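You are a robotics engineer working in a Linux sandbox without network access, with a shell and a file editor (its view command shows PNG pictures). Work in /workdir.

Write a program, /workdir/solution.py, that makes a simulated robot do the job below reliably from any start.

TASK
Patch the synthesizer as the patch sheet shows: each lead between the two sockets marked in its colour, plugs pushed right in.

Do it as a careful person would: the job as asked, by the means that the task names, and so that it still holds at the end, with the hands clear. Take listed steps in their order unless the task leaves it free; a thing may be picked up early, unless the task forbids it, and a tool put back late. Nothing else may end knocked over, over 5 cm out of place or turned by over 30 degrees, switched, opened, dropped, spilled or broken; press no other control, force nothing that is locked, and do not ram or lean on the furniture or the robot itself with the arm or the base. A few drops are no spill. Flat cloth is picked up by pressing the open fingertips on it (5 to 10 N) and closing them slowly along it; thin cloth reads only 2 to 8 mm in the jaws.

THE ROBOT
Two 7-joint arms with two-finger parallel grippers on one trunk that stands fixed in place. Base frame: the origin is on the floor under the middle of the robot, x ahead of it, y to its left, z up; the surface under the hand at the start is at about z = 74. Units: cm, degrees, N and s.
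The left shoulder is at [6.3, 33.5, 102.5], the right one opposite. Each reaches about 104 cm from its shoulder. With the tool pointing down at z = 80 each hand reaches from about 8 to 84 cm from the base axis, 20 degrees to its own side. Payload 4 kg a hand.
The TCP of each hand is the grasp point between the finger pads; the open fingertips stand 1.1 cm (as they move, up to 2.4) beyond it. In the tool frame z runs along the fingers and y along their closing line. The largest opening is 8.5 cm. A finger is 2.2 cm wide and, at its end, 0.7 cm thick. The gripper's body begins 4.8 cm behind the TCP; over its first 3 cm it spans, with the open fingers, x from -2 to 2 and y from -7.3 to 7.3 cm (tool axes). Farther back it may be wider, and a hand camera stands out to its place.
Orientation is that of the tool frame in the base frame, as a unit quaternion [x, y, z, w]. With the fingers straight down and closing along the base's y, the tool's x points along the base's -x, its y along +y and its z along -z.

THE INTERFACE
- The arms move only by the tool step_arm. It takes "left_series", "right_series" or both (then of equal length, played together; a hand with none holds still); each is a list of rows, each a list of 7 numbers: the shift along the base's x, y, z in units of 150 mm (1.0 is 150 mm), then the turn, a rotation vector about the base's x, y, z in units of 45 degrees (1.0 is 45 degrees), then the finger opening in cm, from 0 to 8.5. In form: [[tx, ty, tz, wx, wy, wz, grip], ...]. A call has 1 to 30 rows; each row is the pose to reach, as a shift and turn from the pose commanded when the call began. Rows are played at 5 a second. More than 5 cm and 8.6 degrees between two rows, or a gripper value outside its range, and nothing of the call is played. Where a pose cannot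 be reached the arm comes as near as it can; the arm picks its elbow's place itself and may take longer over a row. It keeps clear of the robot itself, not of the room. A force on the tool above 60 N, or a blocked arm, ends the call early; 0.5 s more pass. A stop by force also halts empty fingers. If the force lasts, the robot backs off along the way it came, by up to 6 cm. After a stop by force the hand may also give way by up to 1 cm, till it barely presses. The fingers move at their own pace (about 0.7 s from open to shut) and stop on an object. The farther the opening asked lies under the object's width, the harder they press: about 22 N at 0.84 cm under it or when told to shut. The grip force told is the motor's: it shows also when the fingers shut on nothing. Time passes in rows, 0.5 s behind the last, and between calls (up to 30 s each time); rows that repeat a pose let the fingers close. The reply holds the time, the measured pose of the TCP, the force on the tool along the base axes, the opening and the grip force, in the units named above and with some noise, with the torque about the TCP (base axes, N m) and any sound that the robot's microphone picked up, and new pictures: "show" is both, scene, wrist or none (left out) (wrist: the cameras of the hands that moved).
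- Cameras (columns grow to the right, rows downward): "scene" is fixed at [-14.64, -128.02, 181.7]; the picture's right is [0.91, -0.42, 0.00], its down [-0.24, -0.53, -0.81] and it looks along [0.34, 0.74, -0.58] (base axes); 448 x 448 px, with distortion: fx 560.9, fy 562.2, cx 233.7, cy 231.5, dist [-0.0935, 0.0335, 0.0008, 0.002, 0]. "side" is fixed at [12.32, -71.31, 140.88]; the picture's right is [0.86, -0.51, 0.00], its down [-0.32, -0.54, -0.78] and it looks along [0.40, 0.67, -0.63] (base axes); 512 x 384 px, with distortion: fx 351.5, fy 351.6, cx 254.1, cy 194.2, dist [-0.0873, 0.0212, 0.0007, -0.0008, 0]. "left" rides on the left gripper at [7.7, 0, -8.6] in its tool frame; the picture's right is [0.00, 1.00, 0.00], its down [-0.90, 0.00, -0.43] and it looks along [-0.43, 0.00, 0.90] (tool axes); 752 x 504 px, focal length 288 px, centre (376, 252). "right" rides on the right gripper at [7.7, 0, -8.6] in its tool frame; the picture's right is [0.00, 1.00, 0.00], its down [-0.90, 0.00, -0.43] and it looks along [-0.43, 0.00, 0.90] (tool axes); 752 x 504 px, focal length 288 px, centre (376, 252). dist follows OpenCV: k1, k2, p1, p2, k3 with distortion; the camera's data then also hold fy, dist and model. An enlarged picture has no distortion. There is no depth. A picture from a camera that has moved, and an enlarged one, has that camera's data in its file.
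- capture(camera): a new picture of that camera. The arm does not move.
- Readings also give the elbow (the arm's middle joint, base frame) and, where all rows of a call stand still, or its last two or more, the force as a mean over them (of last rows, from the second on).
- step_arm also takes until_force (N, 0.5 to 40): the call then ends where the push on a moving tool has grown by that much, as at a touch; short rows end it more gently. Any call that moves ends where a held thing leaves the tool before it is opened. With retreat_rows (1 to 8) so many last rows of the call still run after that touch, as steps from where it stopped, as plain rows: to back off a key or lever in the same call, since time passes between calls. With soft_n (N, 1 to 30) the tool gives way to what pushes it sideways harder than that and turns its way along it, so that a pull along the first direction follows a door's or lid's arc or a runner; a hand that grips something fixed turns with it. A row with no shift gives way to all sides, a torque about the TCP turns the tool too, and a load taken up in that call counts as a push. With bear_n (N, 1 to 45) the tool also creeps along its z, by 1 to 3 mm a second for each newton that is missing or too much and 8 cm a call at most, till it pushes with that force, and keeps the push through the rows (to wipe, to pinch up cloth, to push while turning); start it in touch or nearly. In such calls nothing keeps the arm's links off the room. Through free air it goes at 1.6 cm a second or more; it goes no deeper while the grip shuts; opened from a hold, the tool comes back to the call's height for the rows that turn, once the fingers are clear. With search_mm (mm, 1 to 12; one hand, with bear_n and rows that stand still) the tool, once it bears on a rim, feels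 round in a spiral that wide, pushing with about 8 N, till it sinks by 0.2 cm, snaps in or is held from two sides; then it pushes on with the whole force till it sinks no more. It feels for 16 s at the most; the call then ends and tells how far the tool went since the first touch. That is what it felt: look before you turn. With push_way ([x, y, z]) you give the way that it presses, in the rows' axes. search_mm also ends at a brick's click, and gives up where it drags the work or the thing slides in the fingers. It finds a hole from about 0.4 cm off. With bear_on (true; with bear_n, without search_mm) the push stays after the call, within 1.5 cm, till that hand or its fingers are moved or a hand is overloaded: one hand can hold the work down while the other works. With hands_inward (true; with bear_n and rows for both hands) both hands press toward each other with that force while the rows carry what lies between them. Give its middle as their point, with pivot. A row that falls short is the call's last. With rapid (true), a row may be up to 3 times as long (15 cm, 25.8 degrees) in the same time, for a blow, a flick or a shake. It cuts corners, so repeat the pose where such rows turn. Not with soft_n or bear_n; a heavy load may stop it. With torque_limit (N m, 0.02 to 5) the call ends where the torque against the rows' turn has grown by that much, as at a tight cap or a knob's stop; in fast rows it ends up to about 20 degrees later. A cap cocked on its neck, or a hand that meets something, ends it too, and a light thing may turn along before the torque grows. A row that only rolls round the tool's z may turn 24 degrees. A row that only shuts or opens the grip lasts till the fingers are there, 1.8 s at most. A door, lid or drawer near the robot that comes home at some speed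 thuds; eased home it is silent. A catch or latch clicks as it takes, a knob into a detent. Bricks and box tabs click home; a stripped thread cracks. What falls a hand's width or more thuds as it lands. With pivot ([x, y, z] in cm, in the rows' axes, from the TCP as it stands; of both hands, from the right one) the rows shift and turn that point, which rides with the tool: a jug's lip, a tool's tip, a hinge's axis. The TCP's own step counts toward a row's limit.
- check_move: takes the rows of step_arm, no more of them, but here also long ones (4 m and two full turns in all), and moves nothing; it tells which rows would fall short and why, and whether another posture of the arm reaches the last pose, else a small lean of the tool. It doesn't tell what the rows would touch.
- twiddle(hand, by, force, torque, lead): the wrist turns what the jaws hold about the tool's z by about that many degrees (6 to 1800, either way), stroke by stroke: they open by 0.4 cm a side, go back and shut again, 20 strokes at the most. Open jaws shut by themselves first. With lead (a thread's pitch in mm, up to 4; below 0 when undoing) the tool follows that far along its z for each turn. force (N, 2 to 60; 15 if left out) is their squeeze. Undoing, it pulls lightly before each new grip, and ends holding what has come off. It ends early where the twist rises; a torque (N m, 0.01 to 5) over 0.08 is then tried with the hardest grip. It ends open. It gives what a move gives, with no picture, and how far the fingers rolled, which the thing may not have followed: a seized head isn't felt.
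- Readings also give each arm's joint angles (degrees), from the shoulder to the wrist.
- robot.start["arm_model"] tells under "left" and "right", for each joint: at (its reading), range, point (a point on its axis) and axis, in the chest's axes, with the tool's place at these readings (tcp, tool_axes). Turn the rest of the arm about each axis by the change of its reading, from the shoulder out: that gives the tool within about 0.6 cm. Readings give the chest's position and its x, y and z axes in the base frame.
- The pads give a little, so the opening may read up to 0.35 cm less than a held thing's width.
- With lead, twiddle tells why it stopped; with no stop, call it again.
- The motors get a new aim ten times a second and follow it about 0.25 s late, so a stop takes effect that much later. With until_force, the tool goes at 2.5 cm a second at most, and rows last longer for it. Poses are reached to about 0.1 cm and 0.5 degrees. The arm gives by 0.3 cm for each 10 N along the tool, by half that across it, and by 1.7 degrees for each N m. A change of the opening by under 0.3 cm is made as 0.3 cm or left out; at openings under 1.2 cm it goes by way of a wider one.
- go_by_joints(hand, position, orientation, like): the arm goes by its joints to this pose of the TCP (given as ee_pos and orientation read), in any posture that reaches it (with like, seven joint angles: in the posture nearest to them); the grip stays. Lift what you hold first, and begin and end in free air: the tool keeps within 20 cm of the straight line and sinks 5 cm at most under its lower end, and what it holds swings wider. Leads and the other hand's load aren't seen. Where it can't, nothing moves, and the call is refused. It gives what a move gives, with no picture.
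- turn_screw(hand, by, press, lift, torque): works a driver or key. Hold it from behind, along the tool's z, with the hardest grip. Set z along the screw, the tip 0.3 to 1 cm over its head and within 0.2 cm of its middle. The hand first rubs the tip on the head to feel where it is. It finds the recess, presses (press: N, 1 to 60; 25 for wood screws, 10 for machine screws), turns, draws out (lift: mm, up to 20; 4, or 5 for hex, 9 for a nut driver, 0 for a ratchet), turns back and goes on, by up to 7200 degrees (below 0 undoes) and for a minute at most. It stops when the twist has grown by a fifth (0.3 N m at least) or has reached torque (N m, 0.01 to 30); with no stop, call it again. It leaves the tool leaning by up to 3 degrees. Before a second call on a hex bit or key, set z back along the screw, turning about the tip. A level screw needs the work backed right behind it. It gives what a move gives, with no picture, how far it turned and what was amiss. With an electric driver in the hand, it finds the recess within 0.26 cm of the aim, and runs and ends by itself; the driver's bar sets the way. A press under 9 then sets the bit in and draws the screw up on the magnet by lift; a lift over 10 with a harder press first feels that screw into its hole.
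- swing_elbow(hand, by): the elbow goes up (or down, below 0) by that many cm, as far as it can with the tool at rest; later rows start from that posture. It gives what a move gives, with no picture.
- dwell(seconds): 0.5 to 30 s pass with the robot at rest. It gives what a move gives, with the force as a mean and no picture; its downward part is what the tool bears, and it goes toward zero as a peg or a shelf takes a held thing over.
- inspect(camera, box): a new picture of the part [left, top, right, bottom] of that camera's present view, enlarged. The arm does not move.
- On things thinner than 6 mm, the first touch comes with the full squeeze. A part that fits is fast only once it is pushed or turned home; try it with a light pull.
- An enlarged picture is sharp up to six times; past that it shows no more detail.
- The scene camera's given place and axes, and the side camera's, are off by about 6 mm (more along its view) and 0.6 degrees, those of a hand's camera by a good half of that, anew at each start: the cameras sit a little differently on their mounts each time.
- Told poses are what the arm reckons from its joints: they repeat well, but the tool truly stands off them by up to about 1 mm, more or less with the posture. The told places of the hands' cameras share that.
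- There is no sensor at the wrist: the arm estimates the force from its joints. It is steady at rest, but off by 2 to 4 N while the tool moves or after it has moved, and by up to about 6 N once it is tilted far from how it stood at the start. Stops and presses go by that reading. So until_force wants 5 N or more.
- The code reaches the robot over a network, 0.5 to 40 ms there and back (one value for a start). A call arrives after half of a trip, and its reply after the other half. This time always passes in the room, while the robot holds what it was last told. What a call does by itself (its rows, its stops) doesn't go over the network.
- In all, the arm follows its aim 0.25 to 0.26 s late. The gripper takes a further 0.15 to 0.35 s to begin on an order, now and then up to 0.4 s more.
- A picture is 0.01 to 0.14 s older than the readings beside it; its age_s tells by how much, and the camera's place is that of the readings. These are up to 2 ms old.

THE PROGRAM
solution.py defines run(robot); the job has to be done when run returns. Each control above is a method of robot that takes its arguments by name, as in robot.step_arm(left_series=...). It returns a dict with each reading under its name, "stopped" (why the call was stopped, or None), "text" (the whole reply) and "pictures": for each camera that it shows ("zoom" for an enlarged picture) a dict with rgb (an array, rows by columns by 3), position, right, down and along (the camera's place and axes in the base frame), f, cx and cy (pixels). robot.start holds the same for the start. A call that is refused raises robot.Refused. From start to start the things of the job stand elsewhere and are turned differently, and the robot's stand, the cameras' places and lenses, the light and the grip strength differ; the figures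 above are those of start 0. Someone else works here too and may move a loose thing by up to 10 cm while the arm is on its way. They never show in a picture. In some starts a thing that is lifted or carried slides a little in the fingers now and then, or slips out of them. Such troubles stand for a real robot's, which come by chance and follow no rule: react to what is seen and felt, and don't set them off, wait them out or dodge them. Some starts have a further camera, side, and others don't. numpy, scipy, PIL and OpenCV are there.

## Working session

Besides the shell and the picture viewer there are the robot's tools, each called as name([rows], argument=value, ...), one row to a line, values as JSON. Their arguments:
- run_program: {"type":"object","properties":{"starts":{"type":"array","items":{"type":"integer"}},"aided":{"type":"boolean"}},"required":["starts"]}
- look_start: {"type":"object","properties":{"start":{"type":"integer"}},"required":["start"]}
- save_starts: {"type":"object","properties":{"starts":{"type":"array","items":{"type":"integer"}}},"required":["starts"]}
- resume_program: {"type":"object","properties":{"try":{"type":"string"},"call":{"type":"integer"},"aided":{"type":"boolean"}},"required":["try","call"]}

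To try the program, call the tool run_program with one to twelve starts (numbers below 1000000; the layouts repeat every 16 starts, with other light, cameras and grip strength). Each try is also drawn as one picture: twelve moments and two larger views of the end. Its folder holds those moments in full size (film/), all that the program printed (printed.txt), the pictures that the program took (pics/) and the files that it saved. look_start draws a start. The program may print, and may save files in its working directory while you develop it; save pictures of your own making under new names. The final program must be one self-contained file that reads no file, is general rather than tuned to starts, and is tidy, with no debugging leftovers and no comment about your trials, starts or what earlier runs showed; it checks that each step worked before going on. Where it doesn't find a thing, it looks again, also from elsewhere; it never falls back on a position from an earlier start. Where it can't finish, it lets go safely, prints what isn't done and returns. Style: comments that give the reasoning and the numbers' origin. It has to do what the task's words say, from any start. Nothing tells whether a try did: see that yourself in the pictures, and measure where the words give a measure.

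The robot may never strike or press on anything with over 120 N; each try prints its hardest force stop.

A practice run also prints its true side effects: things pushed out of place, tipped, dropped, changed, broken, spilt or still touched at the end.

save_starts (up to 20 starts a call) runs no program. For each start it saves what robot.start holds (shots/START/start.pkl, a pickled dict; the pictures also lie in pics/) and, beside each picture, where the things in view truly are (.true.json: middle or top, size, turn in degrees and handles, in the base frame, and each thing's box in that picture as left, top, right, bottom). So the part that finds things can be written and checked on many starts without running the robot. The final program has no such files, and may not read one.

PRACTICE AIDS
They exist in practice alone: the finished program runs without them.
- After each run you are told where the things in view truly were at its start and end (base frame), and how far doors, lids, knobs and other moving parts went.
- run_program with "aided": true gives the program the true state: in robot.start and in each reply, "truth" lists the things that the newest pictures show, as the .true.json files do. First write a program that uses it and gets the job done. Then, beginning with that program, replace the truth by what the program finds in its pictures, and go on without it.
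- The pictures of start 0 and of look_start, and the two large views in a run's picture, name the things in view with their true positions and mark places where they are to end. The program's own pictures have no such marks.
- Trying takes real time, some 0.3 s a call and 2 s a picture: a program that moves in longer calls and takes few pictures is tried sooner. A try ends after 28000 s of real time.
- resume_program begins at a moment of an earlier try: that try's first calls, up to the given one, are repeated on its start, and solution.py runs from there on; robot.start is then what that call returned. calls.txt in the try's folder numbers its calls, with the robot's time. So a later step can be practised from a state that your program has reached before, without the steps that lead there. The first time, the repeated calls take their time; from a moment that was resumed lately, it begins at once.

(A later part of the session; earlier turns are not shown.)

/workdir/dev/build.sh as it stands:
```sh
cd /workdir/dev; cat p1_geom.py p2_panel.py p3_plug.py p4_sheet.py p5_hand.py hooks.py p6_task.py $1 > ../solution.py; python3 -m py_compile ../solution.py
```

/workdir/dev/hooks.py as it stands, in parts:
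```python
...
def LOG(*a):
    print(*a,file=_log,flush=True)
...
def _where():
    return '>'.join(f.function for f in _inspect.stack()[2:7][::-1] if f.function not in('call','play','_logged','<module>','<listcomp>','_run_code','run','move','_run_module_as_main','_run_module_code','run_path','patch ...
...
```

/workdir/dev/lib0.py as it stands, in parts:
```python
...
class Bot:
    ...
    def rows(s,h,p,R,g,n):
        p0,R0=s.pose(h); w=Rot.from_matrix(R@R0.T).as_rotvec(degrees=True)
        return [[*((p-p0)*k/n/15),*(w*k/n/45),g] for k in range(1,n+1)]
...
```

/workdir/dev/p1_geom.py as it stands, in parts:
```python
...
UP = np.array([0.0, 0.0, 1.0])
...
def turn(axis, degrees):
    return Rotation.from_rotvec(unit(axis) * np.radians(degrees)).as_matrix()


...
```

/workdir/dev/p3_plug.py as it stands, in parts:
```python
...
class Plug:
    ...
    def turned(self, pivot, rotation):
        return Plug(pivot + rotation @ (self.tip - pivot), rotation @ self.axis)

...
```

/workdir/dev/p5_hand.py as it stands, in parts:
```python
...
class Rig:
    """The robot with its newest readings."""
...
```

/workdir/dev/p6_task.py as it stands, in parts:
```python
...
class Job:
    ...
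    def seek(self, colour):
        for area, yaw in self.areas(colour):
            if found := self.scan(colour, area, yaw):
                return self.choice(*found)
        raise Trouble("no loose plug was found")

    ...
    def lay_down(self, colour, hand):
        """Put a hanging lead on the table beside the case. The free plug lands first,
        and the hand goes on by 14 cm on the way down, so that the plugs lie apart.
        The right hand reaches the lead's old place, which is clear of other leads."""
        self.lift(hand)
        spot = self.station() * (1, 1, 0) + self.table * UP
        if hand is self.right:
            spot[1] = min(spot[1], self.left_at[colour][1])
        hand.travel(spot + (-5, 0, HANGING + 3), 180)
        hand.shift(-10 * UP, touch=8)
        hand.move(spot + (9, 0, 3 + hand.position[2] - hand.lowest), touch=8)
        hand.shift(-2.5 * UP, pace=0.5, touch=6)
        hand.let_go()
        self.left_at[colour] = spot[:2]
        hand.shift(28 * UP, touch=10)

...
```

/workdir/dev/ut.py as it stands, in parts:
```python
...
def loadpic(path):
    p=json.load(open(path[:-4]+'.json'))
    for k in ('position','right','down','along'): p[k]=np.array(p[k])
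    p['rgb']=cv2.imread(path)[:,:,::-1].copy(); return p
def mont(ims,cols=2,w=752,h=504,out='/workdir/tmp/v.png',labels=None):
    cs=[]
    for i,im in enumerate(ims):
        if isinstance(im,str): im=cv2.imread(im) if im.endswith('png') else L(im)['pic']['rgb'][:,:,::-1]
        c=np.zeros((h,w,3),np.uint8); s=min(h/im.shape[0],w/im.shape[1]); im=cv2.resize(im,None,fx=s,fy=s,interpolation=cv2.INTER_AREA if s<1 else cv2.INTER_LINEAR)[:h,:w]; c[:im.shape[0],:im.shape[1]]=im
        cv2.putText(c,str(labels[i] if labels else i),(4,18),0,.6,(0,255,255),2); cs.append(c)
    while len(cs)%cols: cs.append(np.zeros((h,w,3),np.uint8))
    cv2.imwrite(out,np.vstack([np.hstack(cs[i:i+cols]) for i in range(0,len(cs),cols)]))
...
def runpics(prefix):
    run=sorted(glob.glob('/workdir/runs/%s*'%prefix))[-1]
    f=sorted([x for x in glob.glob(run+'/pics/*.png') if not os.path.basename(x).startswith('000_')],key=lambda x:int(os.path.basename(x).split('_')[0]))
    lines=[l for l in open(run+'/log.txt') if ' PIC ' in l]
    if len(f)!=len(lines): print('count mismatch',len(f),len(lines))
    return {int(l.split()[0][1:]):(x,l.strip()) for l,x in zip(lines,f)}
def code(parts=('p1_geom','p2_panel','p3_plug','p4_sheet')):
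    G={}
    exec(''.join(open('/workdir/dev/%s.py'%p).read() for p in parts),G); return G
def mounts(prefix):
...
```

View /workdir/tmp/v.png

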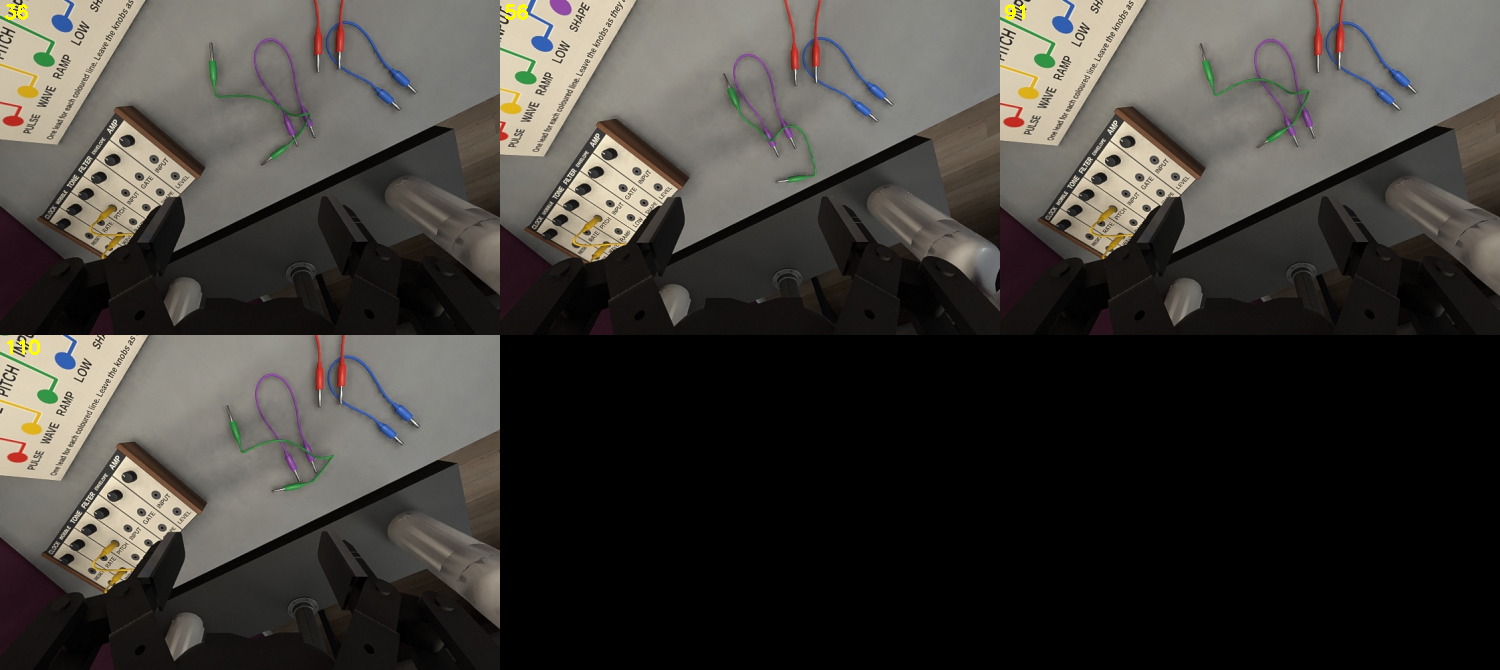

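```bash
cd /workdir/dev; sed -i 's/hand.travel(spot + (-5, 0, HANGING + 3), 180)/hand.travel(spot + (-3, 0, HANGING + 3), 180)/; s/the hand goes on by 14 cm on the way down/the hand goes on by 12 cm on the way down/' p6_task.py; sed -i 's/>2400/>3600/' hooks.py
cat > xslip.py <<'E'

_play=Rig.play; _rng=[None]; _drops=[0]
def _faulty(self,rows,**options):
    if _rng[0] is None: _rng[0]=np.random.default_rng(int(abs(sum(self.robot.start['left_ee_pos'])*1000))+int(self.robot.start['pictures']['left']['rgb'].sum())%1000)
    rng=_rng[0]
    for hand,own in rows.items():
        own=np.array(own,float)
        if hand.held is not None and hand.opening>.4 and hand.grip==0 and len(own)>3 and np.linalg.norm(own[-1,:3])*15>5 and 'push' not in _where() and 'unplug' not in _where():
            u=rng.random()
            if u<0.05 and _drops[0]<3:
                _drops[0]+=1; k=rng.integers(1,len(own))
                LOG('TROUBLE test DROP',hand.name,_where().replace('attempt>',''))
                _play(self,{h:np.array(r,float)[:k] for h,r in rows.items()},**options)
                _play(self,{hand:[[0,0,0,0,0,0,3.5]]*6}); r=dict(_play(self,{hand:[[0,0,0,0,0,0,0]]*6}))
                if rng.random()<.7: r['stopped']='the held thing left the tool'
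                return r
            if u>0.90:
                d=rng.uniform(.2,.8); g=(-UP@hand.axes)*(1,0,1); a=rng.uniform(-6,6)
                hand.held=hand.held.turned(np.array([0,0,1.2]),turn([0,1,0],a)); hand.held.tip=hand.held.tip-d*g
                LOG('  test SLIDE',hand.name,round(d,2),round(a),_where())
    return _play(self,rows,**options)
Rig.play=_faulty
E
sh build.sh xslip.py; cat tl.py
```

```text
import re,sys,glob
for pre in sys.argv[1:]:
  for run in sorted(glob.glob('/workdir/runs/%s*'%pre)):
    out=[];last='';n=0;col=''
    for l in open(run+'/log.txt'):
        l=l.rstrip()
        if l.startswith('#'): n=l.split()[0]
        if l.startswith('STEP'):
            w=l.split()
            if len(w)==3 and w[1]!=col: col=w[1]; out.append('\n  '+col.upper()+':')
            if w[-1]!='back_off': out.append({'hand_over_first':'ho1','hand_over_second':'ho2','plug_first':'P1','plug_second':'P2'}.get(w[-1],w[-1]))
        elif l.startswith('TROUBLE'): out.append('[%s %s]'%(n,l[8:].replace(col+' ','',1).replace('the ','')[:70]))
        elif l.startswith('  searched'): out.append('s')
        elif l.startswith('  pushed'): out.append('p')
        elif l.startswith('  panel') and float(l.split()[1])>.25: out.append('moved%.1f'%float(l.split()[1]))
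        elif l.startswith('  front') and (l.split()[1]=='None' or abs(float(l.split()[1])-3)>.25): out.append('front'+l.split()[1][:4])
        elif l.startswith('  handing') and float(l.split()[-2])>8: out.append('turned%.0f'%float(l.split()[-2]))
        elif l.startswith('  ring None'): out.append('noring')
        elif l.startswith('  gaps'): out.append('g%d'%l.split('}')[0].count('(') if 'set() set()' not in l else 'ok')
        elif l.startswith('  unhook'): out.append('UNHOOK'+l.split()[2])
        elif l.startswith('  hanging') and int(l.split()[-3])>20: out.append('askew%s@%s'%tuple(l.split()[-3:-1]))
        elif 'heard:' in l and 'heard: snap' not in l: out.append('{%s %s}'%(n,l.split('heard: ')[1][:20]))
    print(run[-12:],' '.join(out)); 
    if last: print('  ',re.sub(r'[(),: ]+',' ',last))
```

run_program(starts=[8,17,18,19,20,21,22,26], aided=true)

```text
start 8: the program ran to its end; ended at 1442 s after 629 calls; force stops 0; side effects: none; picture: runs/049_start8/film.png
truly, at the start (base frame, cm): red patch lead middle [54.0, -32.2, 74.3]; red plug middle [43.0, -29.8, 74.7], turned -117.0 degrees; red plug middle [44.5, -26.1, 74.7], turned 68.0 degrees; yellow patch lead middle [43.7, -10.0, 74.3]; yellow plug middle [32.6, -12.0, 74.7], turned -90.0 degrees; yellow plug middle [32.6, -8.0, 74.7], turned 90.0 degrees; green patch lead middle [40.5, 4.2, 74.3]; green plug middle [31.8, -3.1, 74.7], turned -58.0 degrees; green plug middle [29.8, 0.2, 74.7], turned 122.0 degrees; blue patch lead middle [40.4, -32.3, 74.3]; blue plug middle [31.2, -38.8, 74.7], turned -65.0 degrees; blue plug middle [29.5, -35.2, 74.7], turned 116.0 degrees; purple patch lead middle [44.4, -17.8, 74.3]; purple plug middle [33.3, -19.3, 74.7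], turned -93.0 degrees; purple plug middle [33.4, -15.4, 74.7], turned 88.0 degrees; synthesizer amp knob middle [48.5, 12.9, 80.1], turned to 135.0 degrees (shut 0.0, open 270.0)
truly, at the end (base frame, cm): red patch lead middle [38.4, 26.7, 83.5]; red plug middle [41.6, 16.4, 79.9], turned 36.0 degrees; red plug middle [31.0, 35.5, 79.9], turned -168.0 degrees; yellow patch lead middle [31.1, 27.4, 83.2]; yellow plug middle [32.4, 30.4, 79.9], turned -171.0 degrees; yellow plug middle [38.8, 26.7, 79.9], turned 2.0 degrees; green patch lead middle [38.1, 26.2, 88.3]; green plug middle [40.2, 21.5, 79.9], turned -59.0 degrees; green plug middle [33.8, 25.3, 79.9], turned -139.0 degrees; blue patch lead middle [35.7, 14.7, 83.2]; blue plug middle [35.2, 20.2, 79.9], turned -173.0 degrees; blue plug middle [43.1, 11.3, 79.9], turned -15.0 degrees; purple patch lead middle [33.4, 12.9, 82.1]; purple plug middle [36.6, 15.1, 79.9], turned -174.0 degrees; purple plug middle [38.0, 9.9, 79.9], turned -41.0 degrees; synthesizer envelope knob middle [47.0, 17.9, 80.0], turned to 135.0 degrees (shut 0.0, open 270.0)
truly, parts that move: synthesizer amp knob turns from 0 (shut) to 270 (open) degrees: 135 at the start, 135 to 135 on the way, 135 at the end; synthesizer filter knob turns from 0 (shut) to 270 (open) degrees: 135 at the start, 135 to 135 on the way, 135 at the end; synthesizer tone knob turns from 0 (shut) to 270 (open) degrees: 135 at the start, 135 to 135 on the way, 135 at the end; synthesizer envelope knob turns from 0 (shut) to 270 (open) degrees: 135 at the start, 135 to 135 on the way, 135 at the end; synthesizer clock knob turns from 0 (shut) to 270 (open) degrees: 135 at the start, 135 to 135 on the way, 135 at the end; synthesizer wobble knob turns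 from 0 (shut) to 270 (open) degrees: 135 at the start, 135 to 135 on the way, 135 at the end
Done: 5 leads are patched as the sheet shows.

start 17: the program ran to its end; ended at 2173 s after 968 calls; force stops 0; side effects: none; picture: runs/049_start17/film.png
truly, at the start (base frame, cm): red patch lead middle [50.2, -30.3, 74.3]; red plug middle [38.8, -30.1, 74.7], turned -104.0 degrees; red plug middle [39.8, -26.2, 74.7], turned 77.0 degrees; yellow patch lead middle [43.7, -9.9, 74.3]; yellow plug middle [32.6, -12.0, 74.7], turned -90.0 degrees; yellow plug middle [32.6, -8.0, 74.7], turned 90.0 degrees; green patch lead middle [49.3, 4.4, 74.3]; green plug middle [39.2, -0.6, 74.7], turned -74.0 degrees; green plug middle [38.1, 3.3, 74.7], turned 106.0 degrees; blue patch lead middle [49.1, -36.9, 74.3]; blue plug middle [37.9, -38.0, 74.7], turned -92.0 degrees; blue plug middle [38.1, -34.0, 74.7], turned 88.0 degrees; purple patch lead middle [43.7, -16.8, 74.3]; purple plug middle [32.6, -18.8, 74.7], turned -90.0 degrees; purple plug middle [32.6, -14.8, 74.7], turned 90.0 degrees; synthesizer amp knob middle [46.8, 12.1, 80.0], turned to 135.0 degrees (shut 0.0, open 270.0)
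truly, at the end (base frame, cm): red patch lead middle [37.9, 26.2, 86.4]; red plug middle [34.2, 37.7, 79.9], turned -96.0 degrees; red plug middle [40.9, 16.9, 79.9], turned -84.0 degrees; yellow patch lead middle [41.0, 32.6, 86.1]; yellow plug middle [40.1, 27.5, 79.9], turned -14.0 degrees; yellow plug middle [34.6, 32.4, 79.9], turned -160.0 degrees; green patch lead middle [33.2, 24.8, 82.8]; green plug middle [34.9, 27.1, 79.9], turned -174.0 degrees; green plug middle [40.5, 22.2, 79.9], turned -12.0 degrees; blue patch lead middle [39.7, 19.5, 82.3]; blue plug middle [41.3, 11.6, 79.9], turned -85.0 degrees; blue plug middle [35.3, 21.8, 79.9], turned -66.0 degrees; purple patch lead middle [30.9, 15.1, 87.0]; purple plug middle [35.7, 16.6, 79.9], turned -179.0 degrees; purple plug middle [36.1, 11.3, 80.1], turned -41.0 degrees; synthesizer envelope knob middle [46.5, 17.3, 80.0], turned to 135.0 degrees (shut 0.0, open 270.0)
truly, parts that move: synthesizer amp knob turns from 0 (shut) to 270 (open) degrees: 135 at the start, 135 to 135 on the way, 135 at the end; synthesizer filter knob turns from 0 (shut) to 270 (open) degrees: 135 at the start, 135 to 135 on the way, 135 at the end; synthesizer envelope knob turns from 0 (shut) to 270 (open) degrees: 135 at the start, 135 to 135 on the way, 135 at the end; synthesizer tone knob turns from 0 (shut) to 270 (open) degrees: 135 at the start, 135 to 135 on the way, 135 at the end; synthesizer clock knob turns from 0 (shut) to 270 (open) degrees: 135 at the start, 135 to 135 on the way, 135 at the end; synthesizer wobble knob turns from 0 (shut) to 270 (open) degrees: 135 at the start, 135 to 135 on the way, 135 at the end
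Done: 5 leads are patched as the sheet shows.

start 18: the program ran to its end; ended at 1475 s after 654 calls; force stops 0; side effects: none; picture: runs/049_start18/film.png
truly, at the start (base frame, cm): red patch lead middle [53.1, -32.1, 74.3]; red plug middle [42.3, -35.4, 74.7], turned -84.0 degrees; red plug middle [41.8, -31.5, 74.7], turned 97.0 degrees; yellow patch lead middle [48.7, -15.0, 74.3]; yellow plug middle [37.6, -17.0, 74.7], turned -90.0 degrees; yellow plug middle [37.6, -13.0, 74.7], turned 90.0 degrees; green patch lead middle [45.5, -7.9, 74.3]; green plug middle [34.4, -10.0, 74.7], turned -90.0 degrees; green plug middle [34.3, -6.0, 74.7], turned 91.0 degrees; blue patch lead middle [49.5, -41.3, 74.3]; blue plug middle [38.5, -43.5, 74.7], turned -89.0 degrees; blue plug middle [38.4, -39.5, 74.7], turned 91.0 degrees; purple patch lead middle [47.2, -23.3, 74.3]; purple plug middle [35.9, -24.3, 74.7], turned -96.0 degrees; purple plug middle [36.3, -20.3, 74.7], turned 85.0 degrees; synthesizer amp knob middle [44.5, 5.6, 80.0], turned to 135.0 degrees (shut 0.0, open 270.0)
truly, at the end (base frame, cm): red patch lead middle [40.1, 22.3, 88.3]; red plug middle [39.9, 11.8, 79.9], turned -54.0 degrees; red plug middle [38.5, 33.6, 79.9], turned -169.0 degrees; yellow patch lead middle [42.8, 24.2, 85.2]; yellow plug middle [37.6, 28.3, 79.9], turned -125.0 degrees; yellow plug middle [41.8, 22.2, 79.9], turned -143.0 degrees; green patch lead middle [34.2, 19.9, 83.0]; green plug middle [36.6, 23.1, 79.9], turned -178.0 degrees; green plug middle [40.8, 17.0, 79.9], turned -21.0 degrees; blue patch lead middle [33.4, 12.6, 83.0]; blue plug middle [35.7, 17.9, 79.9], turned -175.0 degrees; blue plug middle [39.0,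 6.6, 79.9], turned -43.0 degrees; purple patch lead middle [37.1, 7.9, 89.0]; purple plug middle [33.9, 7.5, 79.9], turned -69.0 degrees; purple plug middle [34.8, 12.7, 79.9], turned -170.0 degrees; synthesizer amp knob middle [44.5, 5.6, 80.0], turned to 135.0 degrees (shut 0.0, open 270.0)
truly, parts that move: synthesizer amp knob turns from 0 (shut) to 270 (open) degrees: 135 at the start, 135 to 135 on the way, 135 at the end; synthesizer tone knob turns from 0 (shut) to 270 (open) degrees: 135 at the start, 135 to 135 on the way, 135 at the end; synthesizer filter knob turns from 0 (shut) to 270 (open) degrees: 135 at the start, 135 to 135 on the way, 135 at the end; synthesizer envelope knob turns from 0 (shut) to 270 (open) degrees: 135 at the start, 135 to 135 on the way, 135 at the end; synthesizer clock knob turns from 0 (shut) to 270 (open) degrees: 135 at the start, 135 to 135 on the way, 135 at the end; synthesizer wobble knob turns from 0 (shut) to 270 (open) degrees: 135 at the start, 135 to 135 on the way, 135 at the end
Done: 5 leads are patched as the sheet shows.

start 19: the program ran to its end; ended at 1619 s after 675 calls; force stops 0; side effects: none; picture: runs/049_start19/film.png
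truly, at the start (base frame, cm): red patch lead middle [44.4, -26.0, 74.3]; red plug middle [33.7, -29.8, 74.7], turned -84.0 degrees; red plug middle [33.3, -25.9, 74.7], turned 96.0 degrees; yellow patch lead middle [48.7, -5.2, 74.5]; yellow plug middle [37.6, -7.0, 74.7], turned -90.0 degrees; yellow plug middle [37.6, -3.0, 74.7], turned -90.0 degrees; green patch lead middle [58.0, -3.1, 74.3]; green plug middle [46.9, -5.0, 74.7], turned -91.0 degrees; green plug middle [46.9, -1.0, 74.7], turned 90.0 degrees; blue patch lead middle [53.7, -31.4, 74.3]; blue plug middle [42.6, -33.4, 74.7], turned -90.0 degrees; blue plug middle [42.7, -29.7, 74.7], turned 93.0 degrees; purple patch lead middle [48.7, -11.8, 74.3]; purple plug middle [37.6, -13.8, 74.7], turned -90.0 degrees; purple plug middle [37.6, -9.8, 74.7], turned 90.0 degrees; synthesizer amp knob middle [51.7, 17.2, 80.0], turned to 135.0 degrees (shut 0.0, open 270.0)
truly, at the end (base frame, cm): red patch lead middle [38.9, 29.9, 87.5]; red plug middle [43.4, 19.9, 79.9], turned -18.0 degrees; red plug middle [31.4, 38.1, 79.9], turned -168.0 degrees; yellow patch lead middle [39.1, 34.6, 86.3]; yellow plug middle [39.8, 29.9, 79.9], turned 11.0 degrees; yellow plug middle [33.2, 33.1, 79.9], turned -179.0 degrees; green patch lead middle [41.2, 29.6, 86.6]; green plug middle [41.6, 24.9, 79.9], turned 4.0 degrees; green plug middle [34.9, 28.1, 79.9], turned -158.0 degrees; blue patch lead middle [37.5, 17.8, 83.9]; blue plug middle [36.7, 23.2, 79.9], turned -179.0 degrees; blue plug middle [45.2, 14.9, 80.0], turned -7.0 degrees; purple patch lead middle [38.1, 13.5, 83.2]; purple plug middle [40.3, 13.2, 79.9], turned 176.0 degrees; purple plug middle [38.5, 18.2, 79.9], turned 136.0 degrees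; synthesizer wobble knob middle [43.3, 36.8, 80.0], turned to 135.0 degrees (shut 0.0, open 270.0)
truly, parts that move: synthesizer amp knob turns from 0 (shut) to 270 (open) degrees: 135 at the start, 135 to 135 on the way, 135 at the end; synthesizer filter knob turns from 0 (shut) to 270 (open) degrees: 135 at the start, 135 to 135 on the way, 135 at the end; synthesizer tone knob turns from 0 (shut) to 270 (open) degrees: 135 at the start, 135 to 135 on the way, 135 at the end; synthesizer envelope knob turns from 0 (shut) to 270 (open) degrees: 135 at the start, 135 to 135 on the way, 135 at the end; synthesizer clock knob turns from 0 (shut) to 270 (open) degrees: 135 at the start, 135 to 135 on the way, 135 at the end; synthesizer wobble knob turns from 0 (shut) to 270 (open) degrees: 135 at the start, 135 to 135 on the way, 135 at the end
Done: 5 leads are patched as the sheet shows.

start 20: the program ran to its end; ended at 2466 s after 1150 calls; force stops 0; side effects: blue lead a is still touched; blue lead is still touched; picture: runs/049_start20/film.png
truly, at the start (base frame, cm): red patch lead middle [49.3, -28.0, 74.3]; red plug middle [38.4, -31.1, 74.7], turned -85.0 degrees; red plug middle [38.0, -27.1, 74.7], turned 96.0 degrees; yellow patch lead middle [48.7, -9.9, 74.3]; yellow plug middle [37.6, -12.0, 74.7], turned -90.0 degrees; yellow plug middle [37.6, -8.0, 74.7], turned 90.0 degrees; green patch lead middle [48.7, -0.1, 74.3]; green plug middle [37.5, -1.2, 74.7], turned -95.0 degrees; green plug middle [37.8, 2.7, 74.7], turned 86.0 degrees; blue patch lead middle [53.7, -36.4, 74.3]; blue plug middle [42.6, -38.4, 74.7], turned -90.0 degrees; blue plug middle [42.6, -34.4, 74.7], turned 90.0 degrees; purple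 patch lead middle [48.4, -16.7, 74.3]; purple plug middle [37.4, -19.0, 74.7], turned -88.0 degrees; purple plug middle [37.2, -15.0, 74.7], turned 92.0 degrees; synthesizer amp knob middle [44.1, 11.0, 80.0], turned to 135.0 degrees (shut 0.0, open 270.0)
truly, at the end (base frame, cm): red patch lead middle [42.2, 28.7, 86.6]; red plug middle [40.6, 17.9, 79.9], turned -69.0 degrees; red plug middle [42.9, 39.6, 79.9], turned 171.0 degrees; yellow patch lead middle [38.2, 31.7, 83.1]; yellow plug middle [41.1, 34.6, 79.9], turned -178.0 degrees; yellow plug middle [44.2, 27.9, 79.9], turned -25.0 degrees; green patch lead middle [40.9, 27.2, 87.1]; green plug middle [42.4, 22.9, 79.9], turned -62.0 degrees; green plug middle [39.3, 29.6, 79.9], turned -161.0 degrees; blue patch lead middle [38.7, 19.7, 96.7]; blue plug middle [39.0, 17.3, 102.7], turned 135.0 degrees; blue plug middle [38.2, 19.5, 89.8], turned -55.0 degrees; purple patch lead middle [31.4, 19.1, 82.3]; purple plug middle [35.7, 19.7, 79.9], turned -173.0 degrees; purple plug middle [33.9, 14.7, 79.9], turned -64.0 degrees; synthesizer envelope knob middle [45.9, 16.0, 80.0], turned to 135.0 degrees (shut 0.0, open 270.0)
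truly, parts that move: synthesizer amp knob turns from 0 (shut) to 270 (open) degrees: 135 at the start, 135 to 135 on the way, 135 at the end; synthesizer filter knob turns from 0 (shut) to 270 (open) degrees: 135 at the start, 135 to 135 on the way, 135 at the end; synthesizer tone knob turns from 0 (shut) to 270 (open) degrees: 135 at the start, 135 to 135 on the way, 135 at the end; synthesizer envelope knob turns from 0 (shut) to 270 (open) degrees: 135 at the start, 135 to 135 on the way, 135 at the end; synthesizer clock knob turns from 0 (shut) to 270 (open) degrees: 135 at the start, 135 to 135 on the way, 135 at the end; synthesizer wobble knob turns from 0 (shut) to 270 (open) degrees: 135 at the start, 135 to 135 on the way, 135 at the end
Not done: the blue lead is not patched.

start 21: the program ran to its end; ended at 1507 s after 716 calls; force stops 0; side effects: none; picture: runs/049_start21/film.png
truly, at the start (base frame, cm): red patch lead middle [47.5, -20.1, 74.3]; red plug middle [36.1, -20.6, 74.7], turned -100.0 degrees; red plug middle [36.9, -16.7, 74.7], turned 80.0 degrees; yellow patch lead middle [43.7, 0.0, 74.3]; yellow plug middle [32.6, -2.0, 74.7], turned -90.0 degrees; yellow plug middle [32.6, 2.0, 74.7], turned 90.0 degrees; green patch lead middle [51.7, 10.4, 74.3]; green plug middle [41.4, 5.8, 74.7], turned -76.0 degrees; green plug middle [40.4, 9.6, 74.7], turned 104.0 degrees; blue patch lead middle [48.7, -26.8, 74.4]; blue plug middle [37.6, -28.4, 74.7], turned -90.0 degrees; blue plug middle [37.6, -24.4, 74.7], turned 90.0 degrees; purple patch lead middle [43.7, -6.8, 74.3]; purple plug middle [32.6, -8.8, 74.7], turned -90.0 degrees; purple plug middle [32.6, -4.8, 74.7], turned 90.0 degrees; synthesizer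 amp knob middle [47.3, 23.1, 80.0], turned to 135.0 degrees (shut 0.0, open 270.0)
truly, at the end (base frame, cm): red patch lead middle [47.1, 22.9, 80.3]; red plug middle [40.2, 19.5, 80.0], turned 55.0 degrees; red plug middle [44.5, 20.3, 79.9], turned 41.0 degrees; yellow patch lead middle [28.4, 36.1, 85.0]; yellow plug middle [28.9, 38.1, 79.9], turned -171.0 degrees; yellow plug middle [35.8, 35.4, 79.9], turned 9.0 degrees; green patch lead middle [33.2, 28.1, 88.4]; green plug middle [31.1, 33.2, 79.9], turned -170.0 degrees; green plug middle [37.9, 30.5, 79.9], turned 6.0 degrees; blue patch lead middle [34.0, 22.1, 84.6]; blue plug middle [33.2, 28.4, 79.9], turned -170.0 degrees; blue plug middle [42.2, 20.8, 79.9], turned -15.0 degrees; purple patch lead middle [32.3, 20.9, 83.6]; purple plug middle [35.3, 23.6, 79.9], turned -173.0 degrees; purple plug middle [37.4, 18.7, 79.9], turned -31.0 degrees; synthesizer amp knob middle [47.3, 23.1, 80.0], turned to 135.0 degrees (shut 0.0, open 270.0)
truly, parts that move: synthesizer amp knob turns from 0 (shut) to 270 (open) degrees: 135 at the start, 135 to 135 on the way, 135 at the end; synthesizer filter knob turns from 0 (shut) to 270 (open) degrees: 135 at the start, 135 to 135 on the way, 135 at the end; synthesizer envelope knob turns from 0 (shut) to 270 (open) degrees: 135 at the start, 135 to 135 on the way, 135 at the end; synthesizer clock knob turns from 0 (shut) to 270 (open) degrees: 135 at the start, 135 to 135 on the way, 135 at the end; synthesizer wobble knob turns from 0 (shut) to 270 (open) degrees: 135 at the start, 135 to 135 on the way, 135 at the end; synthesizer tone knob turns from 0 (shut) to 270 (open) degrees: 135 at the start, 135 to 135 on the way, 135 at the end
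Not done: the red lead is not patched.

start 22: the program ran to its end; ended at 1150 s after 546 calls; force stops 0; side effects: none; picture: runs/049_start22/film.png
truly, at the start (base frame, cm): red patch lead middle [37.5, -26.9, 74.3]; red plug middle [26.9, -30.8, 74.7], turned -80.0 degrees; red plug middle [26.2, -26.9, 74.7], turned 100.0 degrees; yellow patch lead middle [43.7, -10.0, 74.3]; yellow plug middle [32.6, -12.0, 74.7], turned -90.0 degrees; yellow plug middle [32.6, -8.0, 74.7], turned 90.0 degrees; green patch lead middle [49.7, -2.7, 74.3]; green plug middle [38.5, -4.1, 74.7], turned -93.0 degrees; green plug middle [38.7, -0.2, 74.7], turned 88.0 degrees; blue patch lead middle [51.1, -36.4, 74.3]; blue plug middle [39.9, -37.8, 74.7], turned -93.0 degrees; blue plug middle [40.0, -33.9, 74.7], turned 88.0 degrees; purple patch lead middle [44.2, -17.6, 74.3]; purple plug middle [33.0, -19.3, 74.7], turned -92.0 degrees; purple plug middle [33.1, -15.3, 74.7], turned 89.0 degrees; synthesizer amp knob middle [46.9, 7.4, 80.0], turned to 135.0 degrees (shut 0.0, open 270.0)
truly, at the end (base frame, cm): red patch lead middle [34.1, 40.0, 77.0]; red plug middle [30.8, 31.4, 76.0], turned -39.0 degrees; red plug middle [30.3, 32.3, 74.7], turned 37.0 degrees; yellow patch lead middle [33.8, 28.6, 78.1]; yellow plug middle [35.2, 18.8, 80.1], turned -15.0 degrees; yellow plug middle [38.5, 22.9, 79.9], turned 84.0 degrees; green patch lead middle [35.6, 20.5, 83.5]; green plug middle [37.8, 24.3, 79.9], turned -175.0 degrees; green plug middle [42.4, 18.5, 79.9], turned -22.0 degrees; blue patch lead middle [39.0, -36.3, 76.2]; blue plug middle [47.8, -33.3, 74.7], turned 77.0 degrees; blue plug middle [28.7, -33.4, 74.7],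 turned -70.0 degrees; purple patch lead middle [44.2, -17.6, 74.3]; purple plug middle [33.0, -19.3, 74.7], turned -92.0 degrees; purple plug middle [33.1, -15.3, 74.7], turned 88.0 degrees; synthesizer tone knob middle [48.6, 23.2, 80.0], turned to 135.0 degrees (shut 0.0, open 270.0)
truly, parts that move: synthesizer amp knob turns from 0 (shut) to 270 (open) degrees: 135 at the start, 135 to 135 on the way, 135 at the end; synthesizer tone knob turns from 0 (shut) to 270 (open) degrees: 135 at the start, 135 to 135 on the way, 135 at the end; synthesizer filter knob turns from 0 (shut) to 270 (open) degrees: 135 at the start, 135 to 135 on the way, 135 at the end; synthesizer envelope knob turns from 0 (shut) to 270 (open) degrees: 135 at the start, 135 to 135 on the way, 135 at the end; synthesizer clock knob turns from 0 (shut) to 270 (open) degrees: 135 at the start, 135 to 135 on the way, 135 at the end; synthesizer wobble knob turns from 0 (shut) to 270 (open) degrees: 135 at the start, 135 to 135 on the way, 135 at the end
Not done: the yellow lead is not patched.
Not done: the red lead is not patched.
Not done: the blue lead is not patched.
Not done: the purple lead is not patched.

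start 26: the program ran to its end; ended at 1956 s after 896 calls; force stops 0; side effects: none; picture: runs/049_start26/film.png
truly, at the start (base frame, cm): red patch lead middle [44.4, -18.1, 74.3]; red plug middle [33.3, -20.5, 74.7], turned -90.0 degrees; red plug middle [33.3, -16.5, 74.7], turned 91.0 degrees; yellow patch lead middle [43.7, -0.2, 74.3]; yellow plug middle [32.6, -2.0, 74.7], turned -90.0 degrees; yellow plug middle [32.6, 2.0, 74.7], turned 90.0 degrees; green patch lead middle [45.8, 6.2, 74.4]; green plug middle [34.5, 5.4, 74.7], turned -98.0 degrees; green plug middle [35.0, 9.3, 74.7], turned 82.0 degrees; blue patch lead middle [49.2, -24.0, 74.4]; blue plug middle [38.9, -28.6, 74.7], turned -75.0 degrees; blue plug middle [37.9, -24.7, 74.7], turned 105.0 degrees; purple patch lead middle [43.7, -6.9, 74.3]; purple plug middle [32.6, -8.8, 74.7], turned -90.0 degrees; purple plug middle [32.6, -4.8, 74.7], turned 90.0 degrees; synthesizer amp knob middle [49.4, 19.9, 80.0], turned to 135.0 degrees (shut 0.0, open 270.0)
truly, at the end (base frame, cm): red patch lead middle [35.8, 33.5, 84.7]; red plug middle [34.4, 44.2, 79.9], turned -179.0 degrees; red plug middle [43.0, 24.2, 79.9], turned -27.0 degrees; yellow patch lead middle [18.8, 42.3, 60.4]; yellow plug middle [23.8, 41.6, 75.0], turned -123.0 degrees; yellow plug middle [18.3, 43.2, 41.9], turned -154.0 degrees; green patch lead middle [34.6, 30.7, 82.8]; green plug middle [36.1, 33.7, 79.9], turned 180.0 degrees; green plug middle [42.1, 29.4, 79.9], turned 8.0 degrees; blue patch lead middle [44.1, 26.0, 86.1]; blue plug middle [43.9, 18.9, 79.9], turned -31.0 degrees; blue plug middle [37.0, 28.5, 79.9], turned 177.0 degrees; purple patch lead middle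 [34.2, 21.8, 82.7]; purple plug middle [37.9, 23.3, 79.9], turned 177.0 degrees; purple plug middle [38.8, 18.1, 79.9], turned -40.0 degrees; synthesizer amp knob middle [49.4, 19.9, 80.0], turned to 135.0 degrees (shut 0.0, open 270.0)
truly, parts that move: synthesizer amp knob turns from 0 (shut) to 270 (open) degrees: 135 at the start, 135 to 135 on the way, 135 at the end; synthesizer envelope knob turns from 0 (shut) to 270 (open) degrees: 135 at the start, 135 to 135 on the way, 135 at the end; synthesizer filter knob turns from 0 (shut) to 270 (open) degrees: 135 at the start, 135 to 135 on the way, 135 at the end; synthesizer tone knob turns from 0 (shut) to 270 (open) degrees: 135 at the start, 135 to 135 on the way, 135 at the end; synthesizer clock knob turns from 0 (shut) to 270 (open) degrees: 135 at the start, 135 to 135 on the way, 135 at the end; synthesizer wobble knob turns from 0 (shut) to 270 (open) degrees: 135 at the start, 135 to 135 on the way, 135 at the end
Not done: the yellow lead is not patched.
```

```bash
cd /workdir/dev; python3 - <<'E'
s=open('tl.py').read()
s=s.replace("        elif l.startswith('  searched')","        elif l.startswith('  test SLIDE'): out.append('~%s%s/%s'%(l.split()[2][0],l.split()[3],l.split()[4]))\n        elif l.startswith('  searched')")
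s=s.replace("[:70]","[:44]").replace("        elif l.startswith('  ring None'): out.append('noring')\n","")
open('tl.py','w').write(s)
E
python3 tl.py 049 | sed 's/pick ho1 catch P1 /= /; s/test DROP/DROP/g; s/a move was stopped: held thing left tool/stop/g; s/plug has slipped out of fingers/slipped/g; s/no loose plug was found/nofind/g' | cut -c1-1100
```

```text
/049_start17 survey 
  YELLOW: = ~l0.23/-2 s p ho2 P2 p 
  GREEN: = s p ho2 P2 s p 
  RED: pick ho1 [#233 DROP right hand_over_first>travel>glide] {#235 thud} [#236 stop] = [#278 DROP left plug_first>carry>glide] {#280 thud} [#281 stop] ho1 [#286 a hand fell short of its pose] ho1 [#290 a hand fell short of its pose] start_afresh [#295 a hand fell short of its pose] ho1 [#299 a hand fell short of its pose] ho1 [#303 a hand fell short of its pose] ho1 [#307 a hand fell short of its pose] start_afresh [#311 a hand fell short of its pose] ho1 [#315 a hand fell short of its pose] ho1 [#319 a hand fell short of its pose] ho1 [#323 a hand fell short of its pose] start_afresh [#327 a hand fell short of its pose] ho1 [#331 a hand fell short of its pose] ho1 [#335 a hand fell short of its pose] start_afresh [#339 a hand fell short of its pose] start_afresh [#341 a hand fell short of its pose] start_afresh [#343 a hand fell short of its pose] start_afresh [#345 a hand fell short of its pose] let_go {#346 thud} 
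  BLUE: = s p ho2 P2 [#415 DROP left plug_second>glide] {#417 thud} [#418 stop] unplug {#430 pop} catch askew26@94 askew26@-26 ~l0.66/-4 ~r0.22/4 P1 s [#465 pin did not find socket] P1 front2.74 s [#482 pin did not find socket] P1 s [#499 pin did not find socket] start_afresh ho1 catch askew32@79 ~l0.58/0 askew34@-33 P1 front2.54 ~r0.51/6 s p ho2 P2 ~l0.3/-2 s p 
  PURPLE: = s p ho2 P2 p inspect g1 ok 
  RED: pick [#688 a hand fell short of its pose] pick [#701 a hand fell short of its pose] pick [#712 a hand fell short of its pose] start_afresh [#728 lead is caught on something] pick [#737 a hand fell short of its pose] pick [#746 plug was not seen again from close by] pick [#755 a hand fell short of its pose] start_afresh [#765 fingers missed cable] pick [#772 step_arm was refused: row 1 steps farther th] pick [#778 step_arm was refused: row 1 steps farther th] pick [#785 step_arm was refused: row 1 steps farther th] start_afresh pick [#814 plug was not seen again from close by] pick [#825 plug was not seen again from close by] pick [#836 plug was not seen again from close by] start_afresh inspect g3 g1 ok pick ho1 ~r0.62/4 catch askew24@14 P1 s p ho2 P2 ~l0.21/1 p inspect g4 g2 ok
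/049_start18 survey 
  YELLOW: pick ho1 catch [#65 DROP left sight_hanging>travel>glide] {#67 thud} [#68 stop] pick ho1 ~r0.4/5 catch [#108 fingers missed hanging pin] catch [#121 DROP left catch>carry>glide] [#124 slipped] ho1 [#135 plug was not seen in right hand] ho1 [#139 a hand fell short of its pose] ho1 [#146 plug was not seen in right hand] start_afresh pick ho1 catch askew29@148 askew27@-161 P1 [#195 DROP left plug_first>carry>glide] {#197 thud} [#198 stop] ho1 turned21 catch askew48@-138 [#226 free plug was not seen hanging] catch [#237 free plug was not seen hanging] catch askew47@-138 askew48@-136 ~l0.56/1 P1 p ho2 turned13 P2 front2.60 s p 
  GREEN: pick ho1 ~r0.41/-2 catch P1 s p ho2 P2 p 
  RED: = s p ho2 P2 p 
  BLUE: pick ho1 ~r0.37/1 catch P1 p ho2 P2 ~l0.61/-4 p 
  PURPLE: pick ho1 catch ~l0.66/-5 P1 s p ho2 P2 p inspect g3 g2 g1 ok
/049_start19 survey 
  YELLOW: = ~r0.27/0 s p ho2 P2 ~l0.68/-1 p 
  GREEN: = p ho2 P2 ~l0.36/3 p 
  RED: = s p ho2 P2 ~l0.21/-2 s p 
  BLUE: = p ho2 P2 p 
  PURPLE: pick ho1 catch ~l0.64/5 P1 s [#432 pin did not find socket] P1 front4.34 s p p [#459 plug did not snap in] [#462 slipped] P1 [#463 slipped] ho1 catch askew35@56 askew30@-56 P1 p ho2 P2 [#529 DROP left plug_second>glide] {#531 thud} [#532 stop] unplug {#543 pop} catch [#546 lead is caught on something] catch [#551 lead is caught on something] catch [#554 lead is caught on something] start_afresh [#558 lead is caught on something] catch [#562 lead is caught on something] catch ~l0.23/-5 [#565 lead is caught on something] catch ~l0.43/-4 [#568 lead is caught on something] start_afresh ~l0.64/3 pick ho1 catch askew32@-169 askew32@-121 ~l0.61/1 P1 ~l0.49/-4 moved1.4 front2.54 s p ho2 P2 p inspect g1 ok
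/049_start20 survey 
  YELLOW: pick ho1 ~r0.42/6 catch P1 ~r0.59/-5 p ho2 P2 p 
  GREEN: = s p ho2 P2 s p 
  RED: = [#245 DROP right plug_first>glide] {#247 thud} [#248 stop] catch [#268 fingers missed hanging pin] catch P1 p ho2 P2 ~l0.42/2 p 
  BLUE: pick ho1 catch [#361 DROP right catch>carry>glide] [#364 slipped] catch P1 [#381 DROP left plug_first>carry>glide] [#384 slipped] ho1 catch askew33@83 askew34@-27 P1 p ho2 turned8 P2 front2.18 s [#458 pin did not find socket] P2 front2.50 [#473 pin did not touch panel where it should] P2 [#486 pin did not touch panel where it should] start_afresh unplug {#503 pop} [#504 a move was stopped: stopped in row 1 (left h] catch [#511 lead is caught on something] catch [#514 lead is caught on something] start_afresh [#518 lead is caught on something] catch [#522 lead is caught on something] catch [#525 lead is caught on something] catch {#528 pop | stopped in row} [#528 lead is caught on something] start_afresh [#532 lead is caught on something] catch [#536 lead is caught on something] start_afresh [#540 lead is caught on something] start_afresh {#541 pop} {#546 thud, thud} [#548 a hand fell short of its pose] 
  PURPLE: = p ho2 P2 ~l0.67/1 front2.74 p inspect g3 g3 g2 g2 g2 g2 
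  GREEN: pick ho1 catch ~r0.24/-5 P1 ~r0.65/2 p ho2 P2 ~l0.31/-5 front2.58 s p 
  BLUE: pick ho1 catch [#777 free plug was not seen hanging] catch askew41@-34 askew43@-77 P1 front2.06 s [#810 pin did not find socket] P1 ~l0.39/-2 frontNone s [#828 pin did not find socket] P1 frontNone s [#845 pin did not find socket] start_afresh ho1 turned21 catch [#873 free plug was not seen hanging] catch [#883 free plug was not seen hanging] start_afresh pick [#908 nofind] pick [#922 nofind] pick [#936 nofind] start_afresh [#950 no loose cable was found] pick [#964 nofind] pick [#978 nofind] pick [#992 nofind] start_afresh [#1006 no loose cable was found] inspect g3 g1 ok pick [#1039 nofind] pick [#1053 nofind] pick [#1067 nofind] start_afresh [#1081 no loose cable was found] pick [#1095 nofind] pick [#1109 nofind] pick [#1123 nofind] start_afresh [#1137 no loose cable was found] inspect g1 ok
/049_start21 survey 
  YELLOW: = p ho2 P2 ~l0.29/-2 p 
  GREEN: = p ho2 P2 p 
  RED: = [#250 DROP left plug_first>glide] [#253 stop] ho1 [#258 a hand fell short of its pose] ho1 [#262 a hand fell short of its pose] ho1 ~r0.31/1 [#266 a hand fell short of its pose] start_afresh ~r0.32/-6 [#271 a hand fell short of its pose] ho1 [#275 a hand fell short of its pose] ho1 [#279 a hand fell short of its pose] ho1 [#283 a hand fell short of its pose] start_afresh [#287 a hand fell short of its pose] ho1 [#291 a hand fell short of its pose] ho1 [#295 a hand fell short of its pose] ho1 [#299 a hand fell short of its pose] start_afresh [#303 a hand fell short of its pose] ho1 [#307 a hand fell short of its pose] ho1 ~r0.7/1 [#311 a hand fell short of its pose] start_afresh [#315 a hand fell short of its pose] start_afresh ~r0.35/-4 [#317 a hand fell short of its pose] start_afresh [#319 a hand fell short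 of its pose] start_afresh ~r0.21/6 [#321 a hand fell short of its pose] let_go {#322 thud} 
  BLUE: pick ho1 ~r0.76/4 catch ~r0.51/3 P1 ~r0.61/4 p ho2 P2 p 
  PURPLE: = p ho2 P2 ~l0.74/-3 front2.72 p inspect g1 ok 
  RED: pick [#509 a hand fell short of its pose] pick [#522 a hand fell short of its pose] pick [#532 a hand fell short of its pose] start_afresh [#548 a hand fell short of its pose] pick [#556 a hand fell short of its pose] pick [#562 a hand fell short of its pose] pick [#568 a hand fell short of its pose] start_afresh [#579 a hand fell short of its pose] [#583 a hand fell short of its pose] pick ho1 ~r0.44/1 [#600 a hand fell short of its pose] ho1 [#604 a hand fell short of its pose] ho1 [#608 a hand fell short of its pose] start_afresh ~r0.24/-5 [#612 a hand fell short of its pose] ho1 [#614 DROP right hand_over_first>lift>glide] {#616 thud} [#617 stop] pick [#628 a hand fell short of its pose] pick [#634 a hand fell short of its pose] inspect g1 ok pick [#661 a hand fell short of its pose] pick [#667 a hand fell short of its pose] pick [#673 a hand fell short of its pose] start_afresh {#684 thud} [#684 a hand fell short of its pose] pick [#698 fingers came down on something] inspect g1 ok
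/049_start22 survey 
  YELLOW: = [#79 DROP right plug_first>glide] [#82 stop] catch ~r0.64/2 P1 [#102 DROP left plug_first>glide] [#105 stop] ho1 [#112 a hand fell short of its pose] ho1 [#116 a hand fell short of its pose] ho1 [#120 a hand fell short of its pose] start_afresh [#125 a hand fell short of its pose] ho1 [#129 a hand fell short of its pose] ho1 [#133 a hand fell short of its pose] ho1 [#137 a hand fell short of its pose] start_afresh [#141 a hand fell short of its pose] ho1 [#145 a hand fell short of its pose] ho1 [#149 a hand fell short of its pose] ho1 [#153 a hand fell short of its pose] start_afresh [#157 a hand fell short of its pose] ho1 [#161 a hand fell short of its pose] start_afresh [#165 a hand fell short of its pose] start_afresh [#167 a hand fell short of its pose] start_afresh [#169 a hand fell short of its pose] start_afresh [#171 a hand fell short of its pose] let_go {#172 thud} 
  GREEN: = ~r0.38/6 p p ho2 P2 p 
  RED: pick ho1 catch ~l0.66/6 P1 ~r0.54/1 s [#315 pin did not find socket] P1 front3.74 s p p [#340 plug did not snap in] ho1 [#345 DROP right hand_over_first>lift>glide] {#347 thud} [#348 stop] pick ho1 [#381 a hand fell short of its pose] ho1 [#385 a hand fell short of its pose] start_afresh [#389 a hand fell short of its pose] ho1 [#393 a hand fell short of its pose] ho1 [#397 a hand fell short of its pose] ho1 [#401 a hand fell short of its pose] start_afresh ~r0.61/1 [#405 a hand fell short of its pose] ho1 [#409 a hand fell short of its pose] ho1 [#413 a hand fell short of its pose] ho1 [#417 a hand fell short of its pose] start_afresh [#421 a hand fell short of its pose] ho1 [#425 a hand fell short of its pose] start_afresh [#429 a hand fell short of its pose] start_afresh [#431 a hand fell short of its pose] start_afresh [#433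 a hand fell short of its pose] start_afresh ~r0.68/0 [#435 a hand fell short of its pose] let_go 
  BLUE: pick ho1 catch ~l0.65/5 P1 s [#490 pin did not find socket] P1 front4.26 [#504 pin did not touch panel where it should] start_afresh start_afresh inspect ok inspect g1 ok inspect ok
/049_start26 survey 
  YELLOW: pick ho1 [#62 plug was not seen in right hand] ho1 [#70 plug was not seen in right hand] ho1 [#78 plug was not seen in right hand] start_afresh pick ho1 [#107 plug was not seen in right hand] ho1 [#115 plug was not seen in right hand] ho1 [#123 plug was not seen in right hand] start_afresh [#129 DROP right start_afresh>lay_down>glide] [#132 stop] pick [#148 fingers came down on something] = [#193 DROP right plug_first>carry>glide] {#195 thud} [#196 slipped] catch P1 [#215 DROP left plug_first>glide] [#218 stop] ho1 [#223 a hand fell short of its pose] ho1 [#227 a hand fell short of its pose] ho1 [#231 a hand fell short of its pose] start_afresh [#236 a hand fell short of its pose] start_afresh [#240 a hand fell short of its pose] start_afresh [#242 a hand fell short of its pose] start_afresh [#244 a hand fell short of its pose] start_afresh [#246 a hand fell short of its pose] let_go {#247 thud} 
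  GREEN: = p ho2 P2 p 
  RED: = ~r0.33/2 p ho2 P2 p 
  BLUE: pick ho1 catch ~l0.67/3 P1 [#465 pin did not touch panel where it should] P1 ~l0.68/0 p p ho2 P2 p 
  PURPLE: = ~r0.45/-2 s p ho2 P2 ~l0.67/-1 p inspect g2 g2 ok 
  YELLOW: pick [#629 a hand fell short of its pose] pick [#642 a hand fell short of its pose] pick [#652 a hand fell short of its pose] start_afresh [#672 a hand fell short of its pose] [#676 a hand fell short of its pose] pick [#680 a hand fell short of its pose] pick [#694 plug was not seen again from close by] pick [#709 plug was not seen again from close by] start_afresh {#717 thud} [#720 fingers missed cable] pick [#737 nofind] pick [#752 nofind] pick [#766 nofind] start_afresh {#778 thud} [#778 a hand fell short of its pose] [#782 a hand fell short of its pose] pick [#794 nofind] pick [#810 nofind] pick [#825 nofind] start_afresh [#831 a hand fell short of its pose] [#835 a hand fell short of its pose] inspect g2 ok pick [#865 nofind] pick [#881 nofind] inspect g2 g1 ok
s/049_start8 survey 
  YELLOW: pick ho1 ~r0.6/-3 catch P1 ~l0.4/2 p ho2 P2 ~l0.63/0 s p 
  GREEN: pick ho1 [#139 lead is caught on something] ho1 turned36 catch ~l0.34/1 P1 p ho2 P2 s p 
  RED: = s p ho2 P2 ~l0.47/-5 s [#299 pin did not find socket] P2 front2.46 s [#317 pin did not find socket] P2 s [#336 pin did not find socket] start_afresh {#342 thud} unplug {#352 pop} catch [#361 free plug was not seen hanging] catch [#371 free plug was not seen hanging] catch P1 moved0.3 p ho2 P2 moved0.3 p 
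  BLUE: pick ho1 ~r0.54/5 catch P1 p ho2 P2 s p 
  PURPLE: pick ho1 catch [#546 DROP right catch>carry>glide] [#549 stop] catch [#562 free plug was not seen hanging] catch P1 ~l0.32/4 p ho2 P2 s p inspect g1 ok
```

```bash
cd /workdir/dev; python3 - <<'E'
from ut import *
G=code(); P=runpics('049_start26'); m=mounts('049_start26'); ims=[]
for k in (60,62,68,70):
    v=G['View'](loadpic(P[k][0]),m['left']); im=v.rgb[:,:,::-1].copy(); ims.append(im.copy())
    im[cv2.morphologyEx(G['colour_masks'](v)['yellow'],cv2.MORPH_GRADIENT,np.ones((3,3),np.uint8))>0]=255; ims.append(im)
    rgb=cv2.GaussianBlur(v.rgb.astype(np.float32),(0,0),.7)/255; hsv=cv2.cvtColor(rgb,cv2.COLOR_RGB2HSV)
    grey=rgb[(hsv[...,1]<.3)&(hsv[...,2]>.2)]; c=np.median(grey/grey.mean(1,keepdims=True),0)
    h=cv2.cvtColor(rgb/c,cv2.COLOR_RGB2HSV); s=(h[...,1]>.36)&(h[...,1]*h[...,2]>.07); print(c,len(grey),np.histogram(h[...,0][s],np.arange(20,71,3))[0])
mont(ims,4,400,308)
E
```

```text
[1.06 0.98 0.96] 318302 [   0    3    8   59  247  425  816 1235 1665  827  723  887  945 1074  991 3768]
[1.06 0.98 0.96] 338755 [   1    0    0    0    3   11  143  891 3014 2047 1379 1673 1742 1605 1718 2705]
[1.05 0.98 0.97] 318001 [  11   12   14  150  329  495  562  871  958  689  604  606  616  645  775 4176]
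[1.06 0.98 0.96] 342806 [   2    3    4    3   11   16   71  425  941  660  589  613  636  784  998 4379]
```

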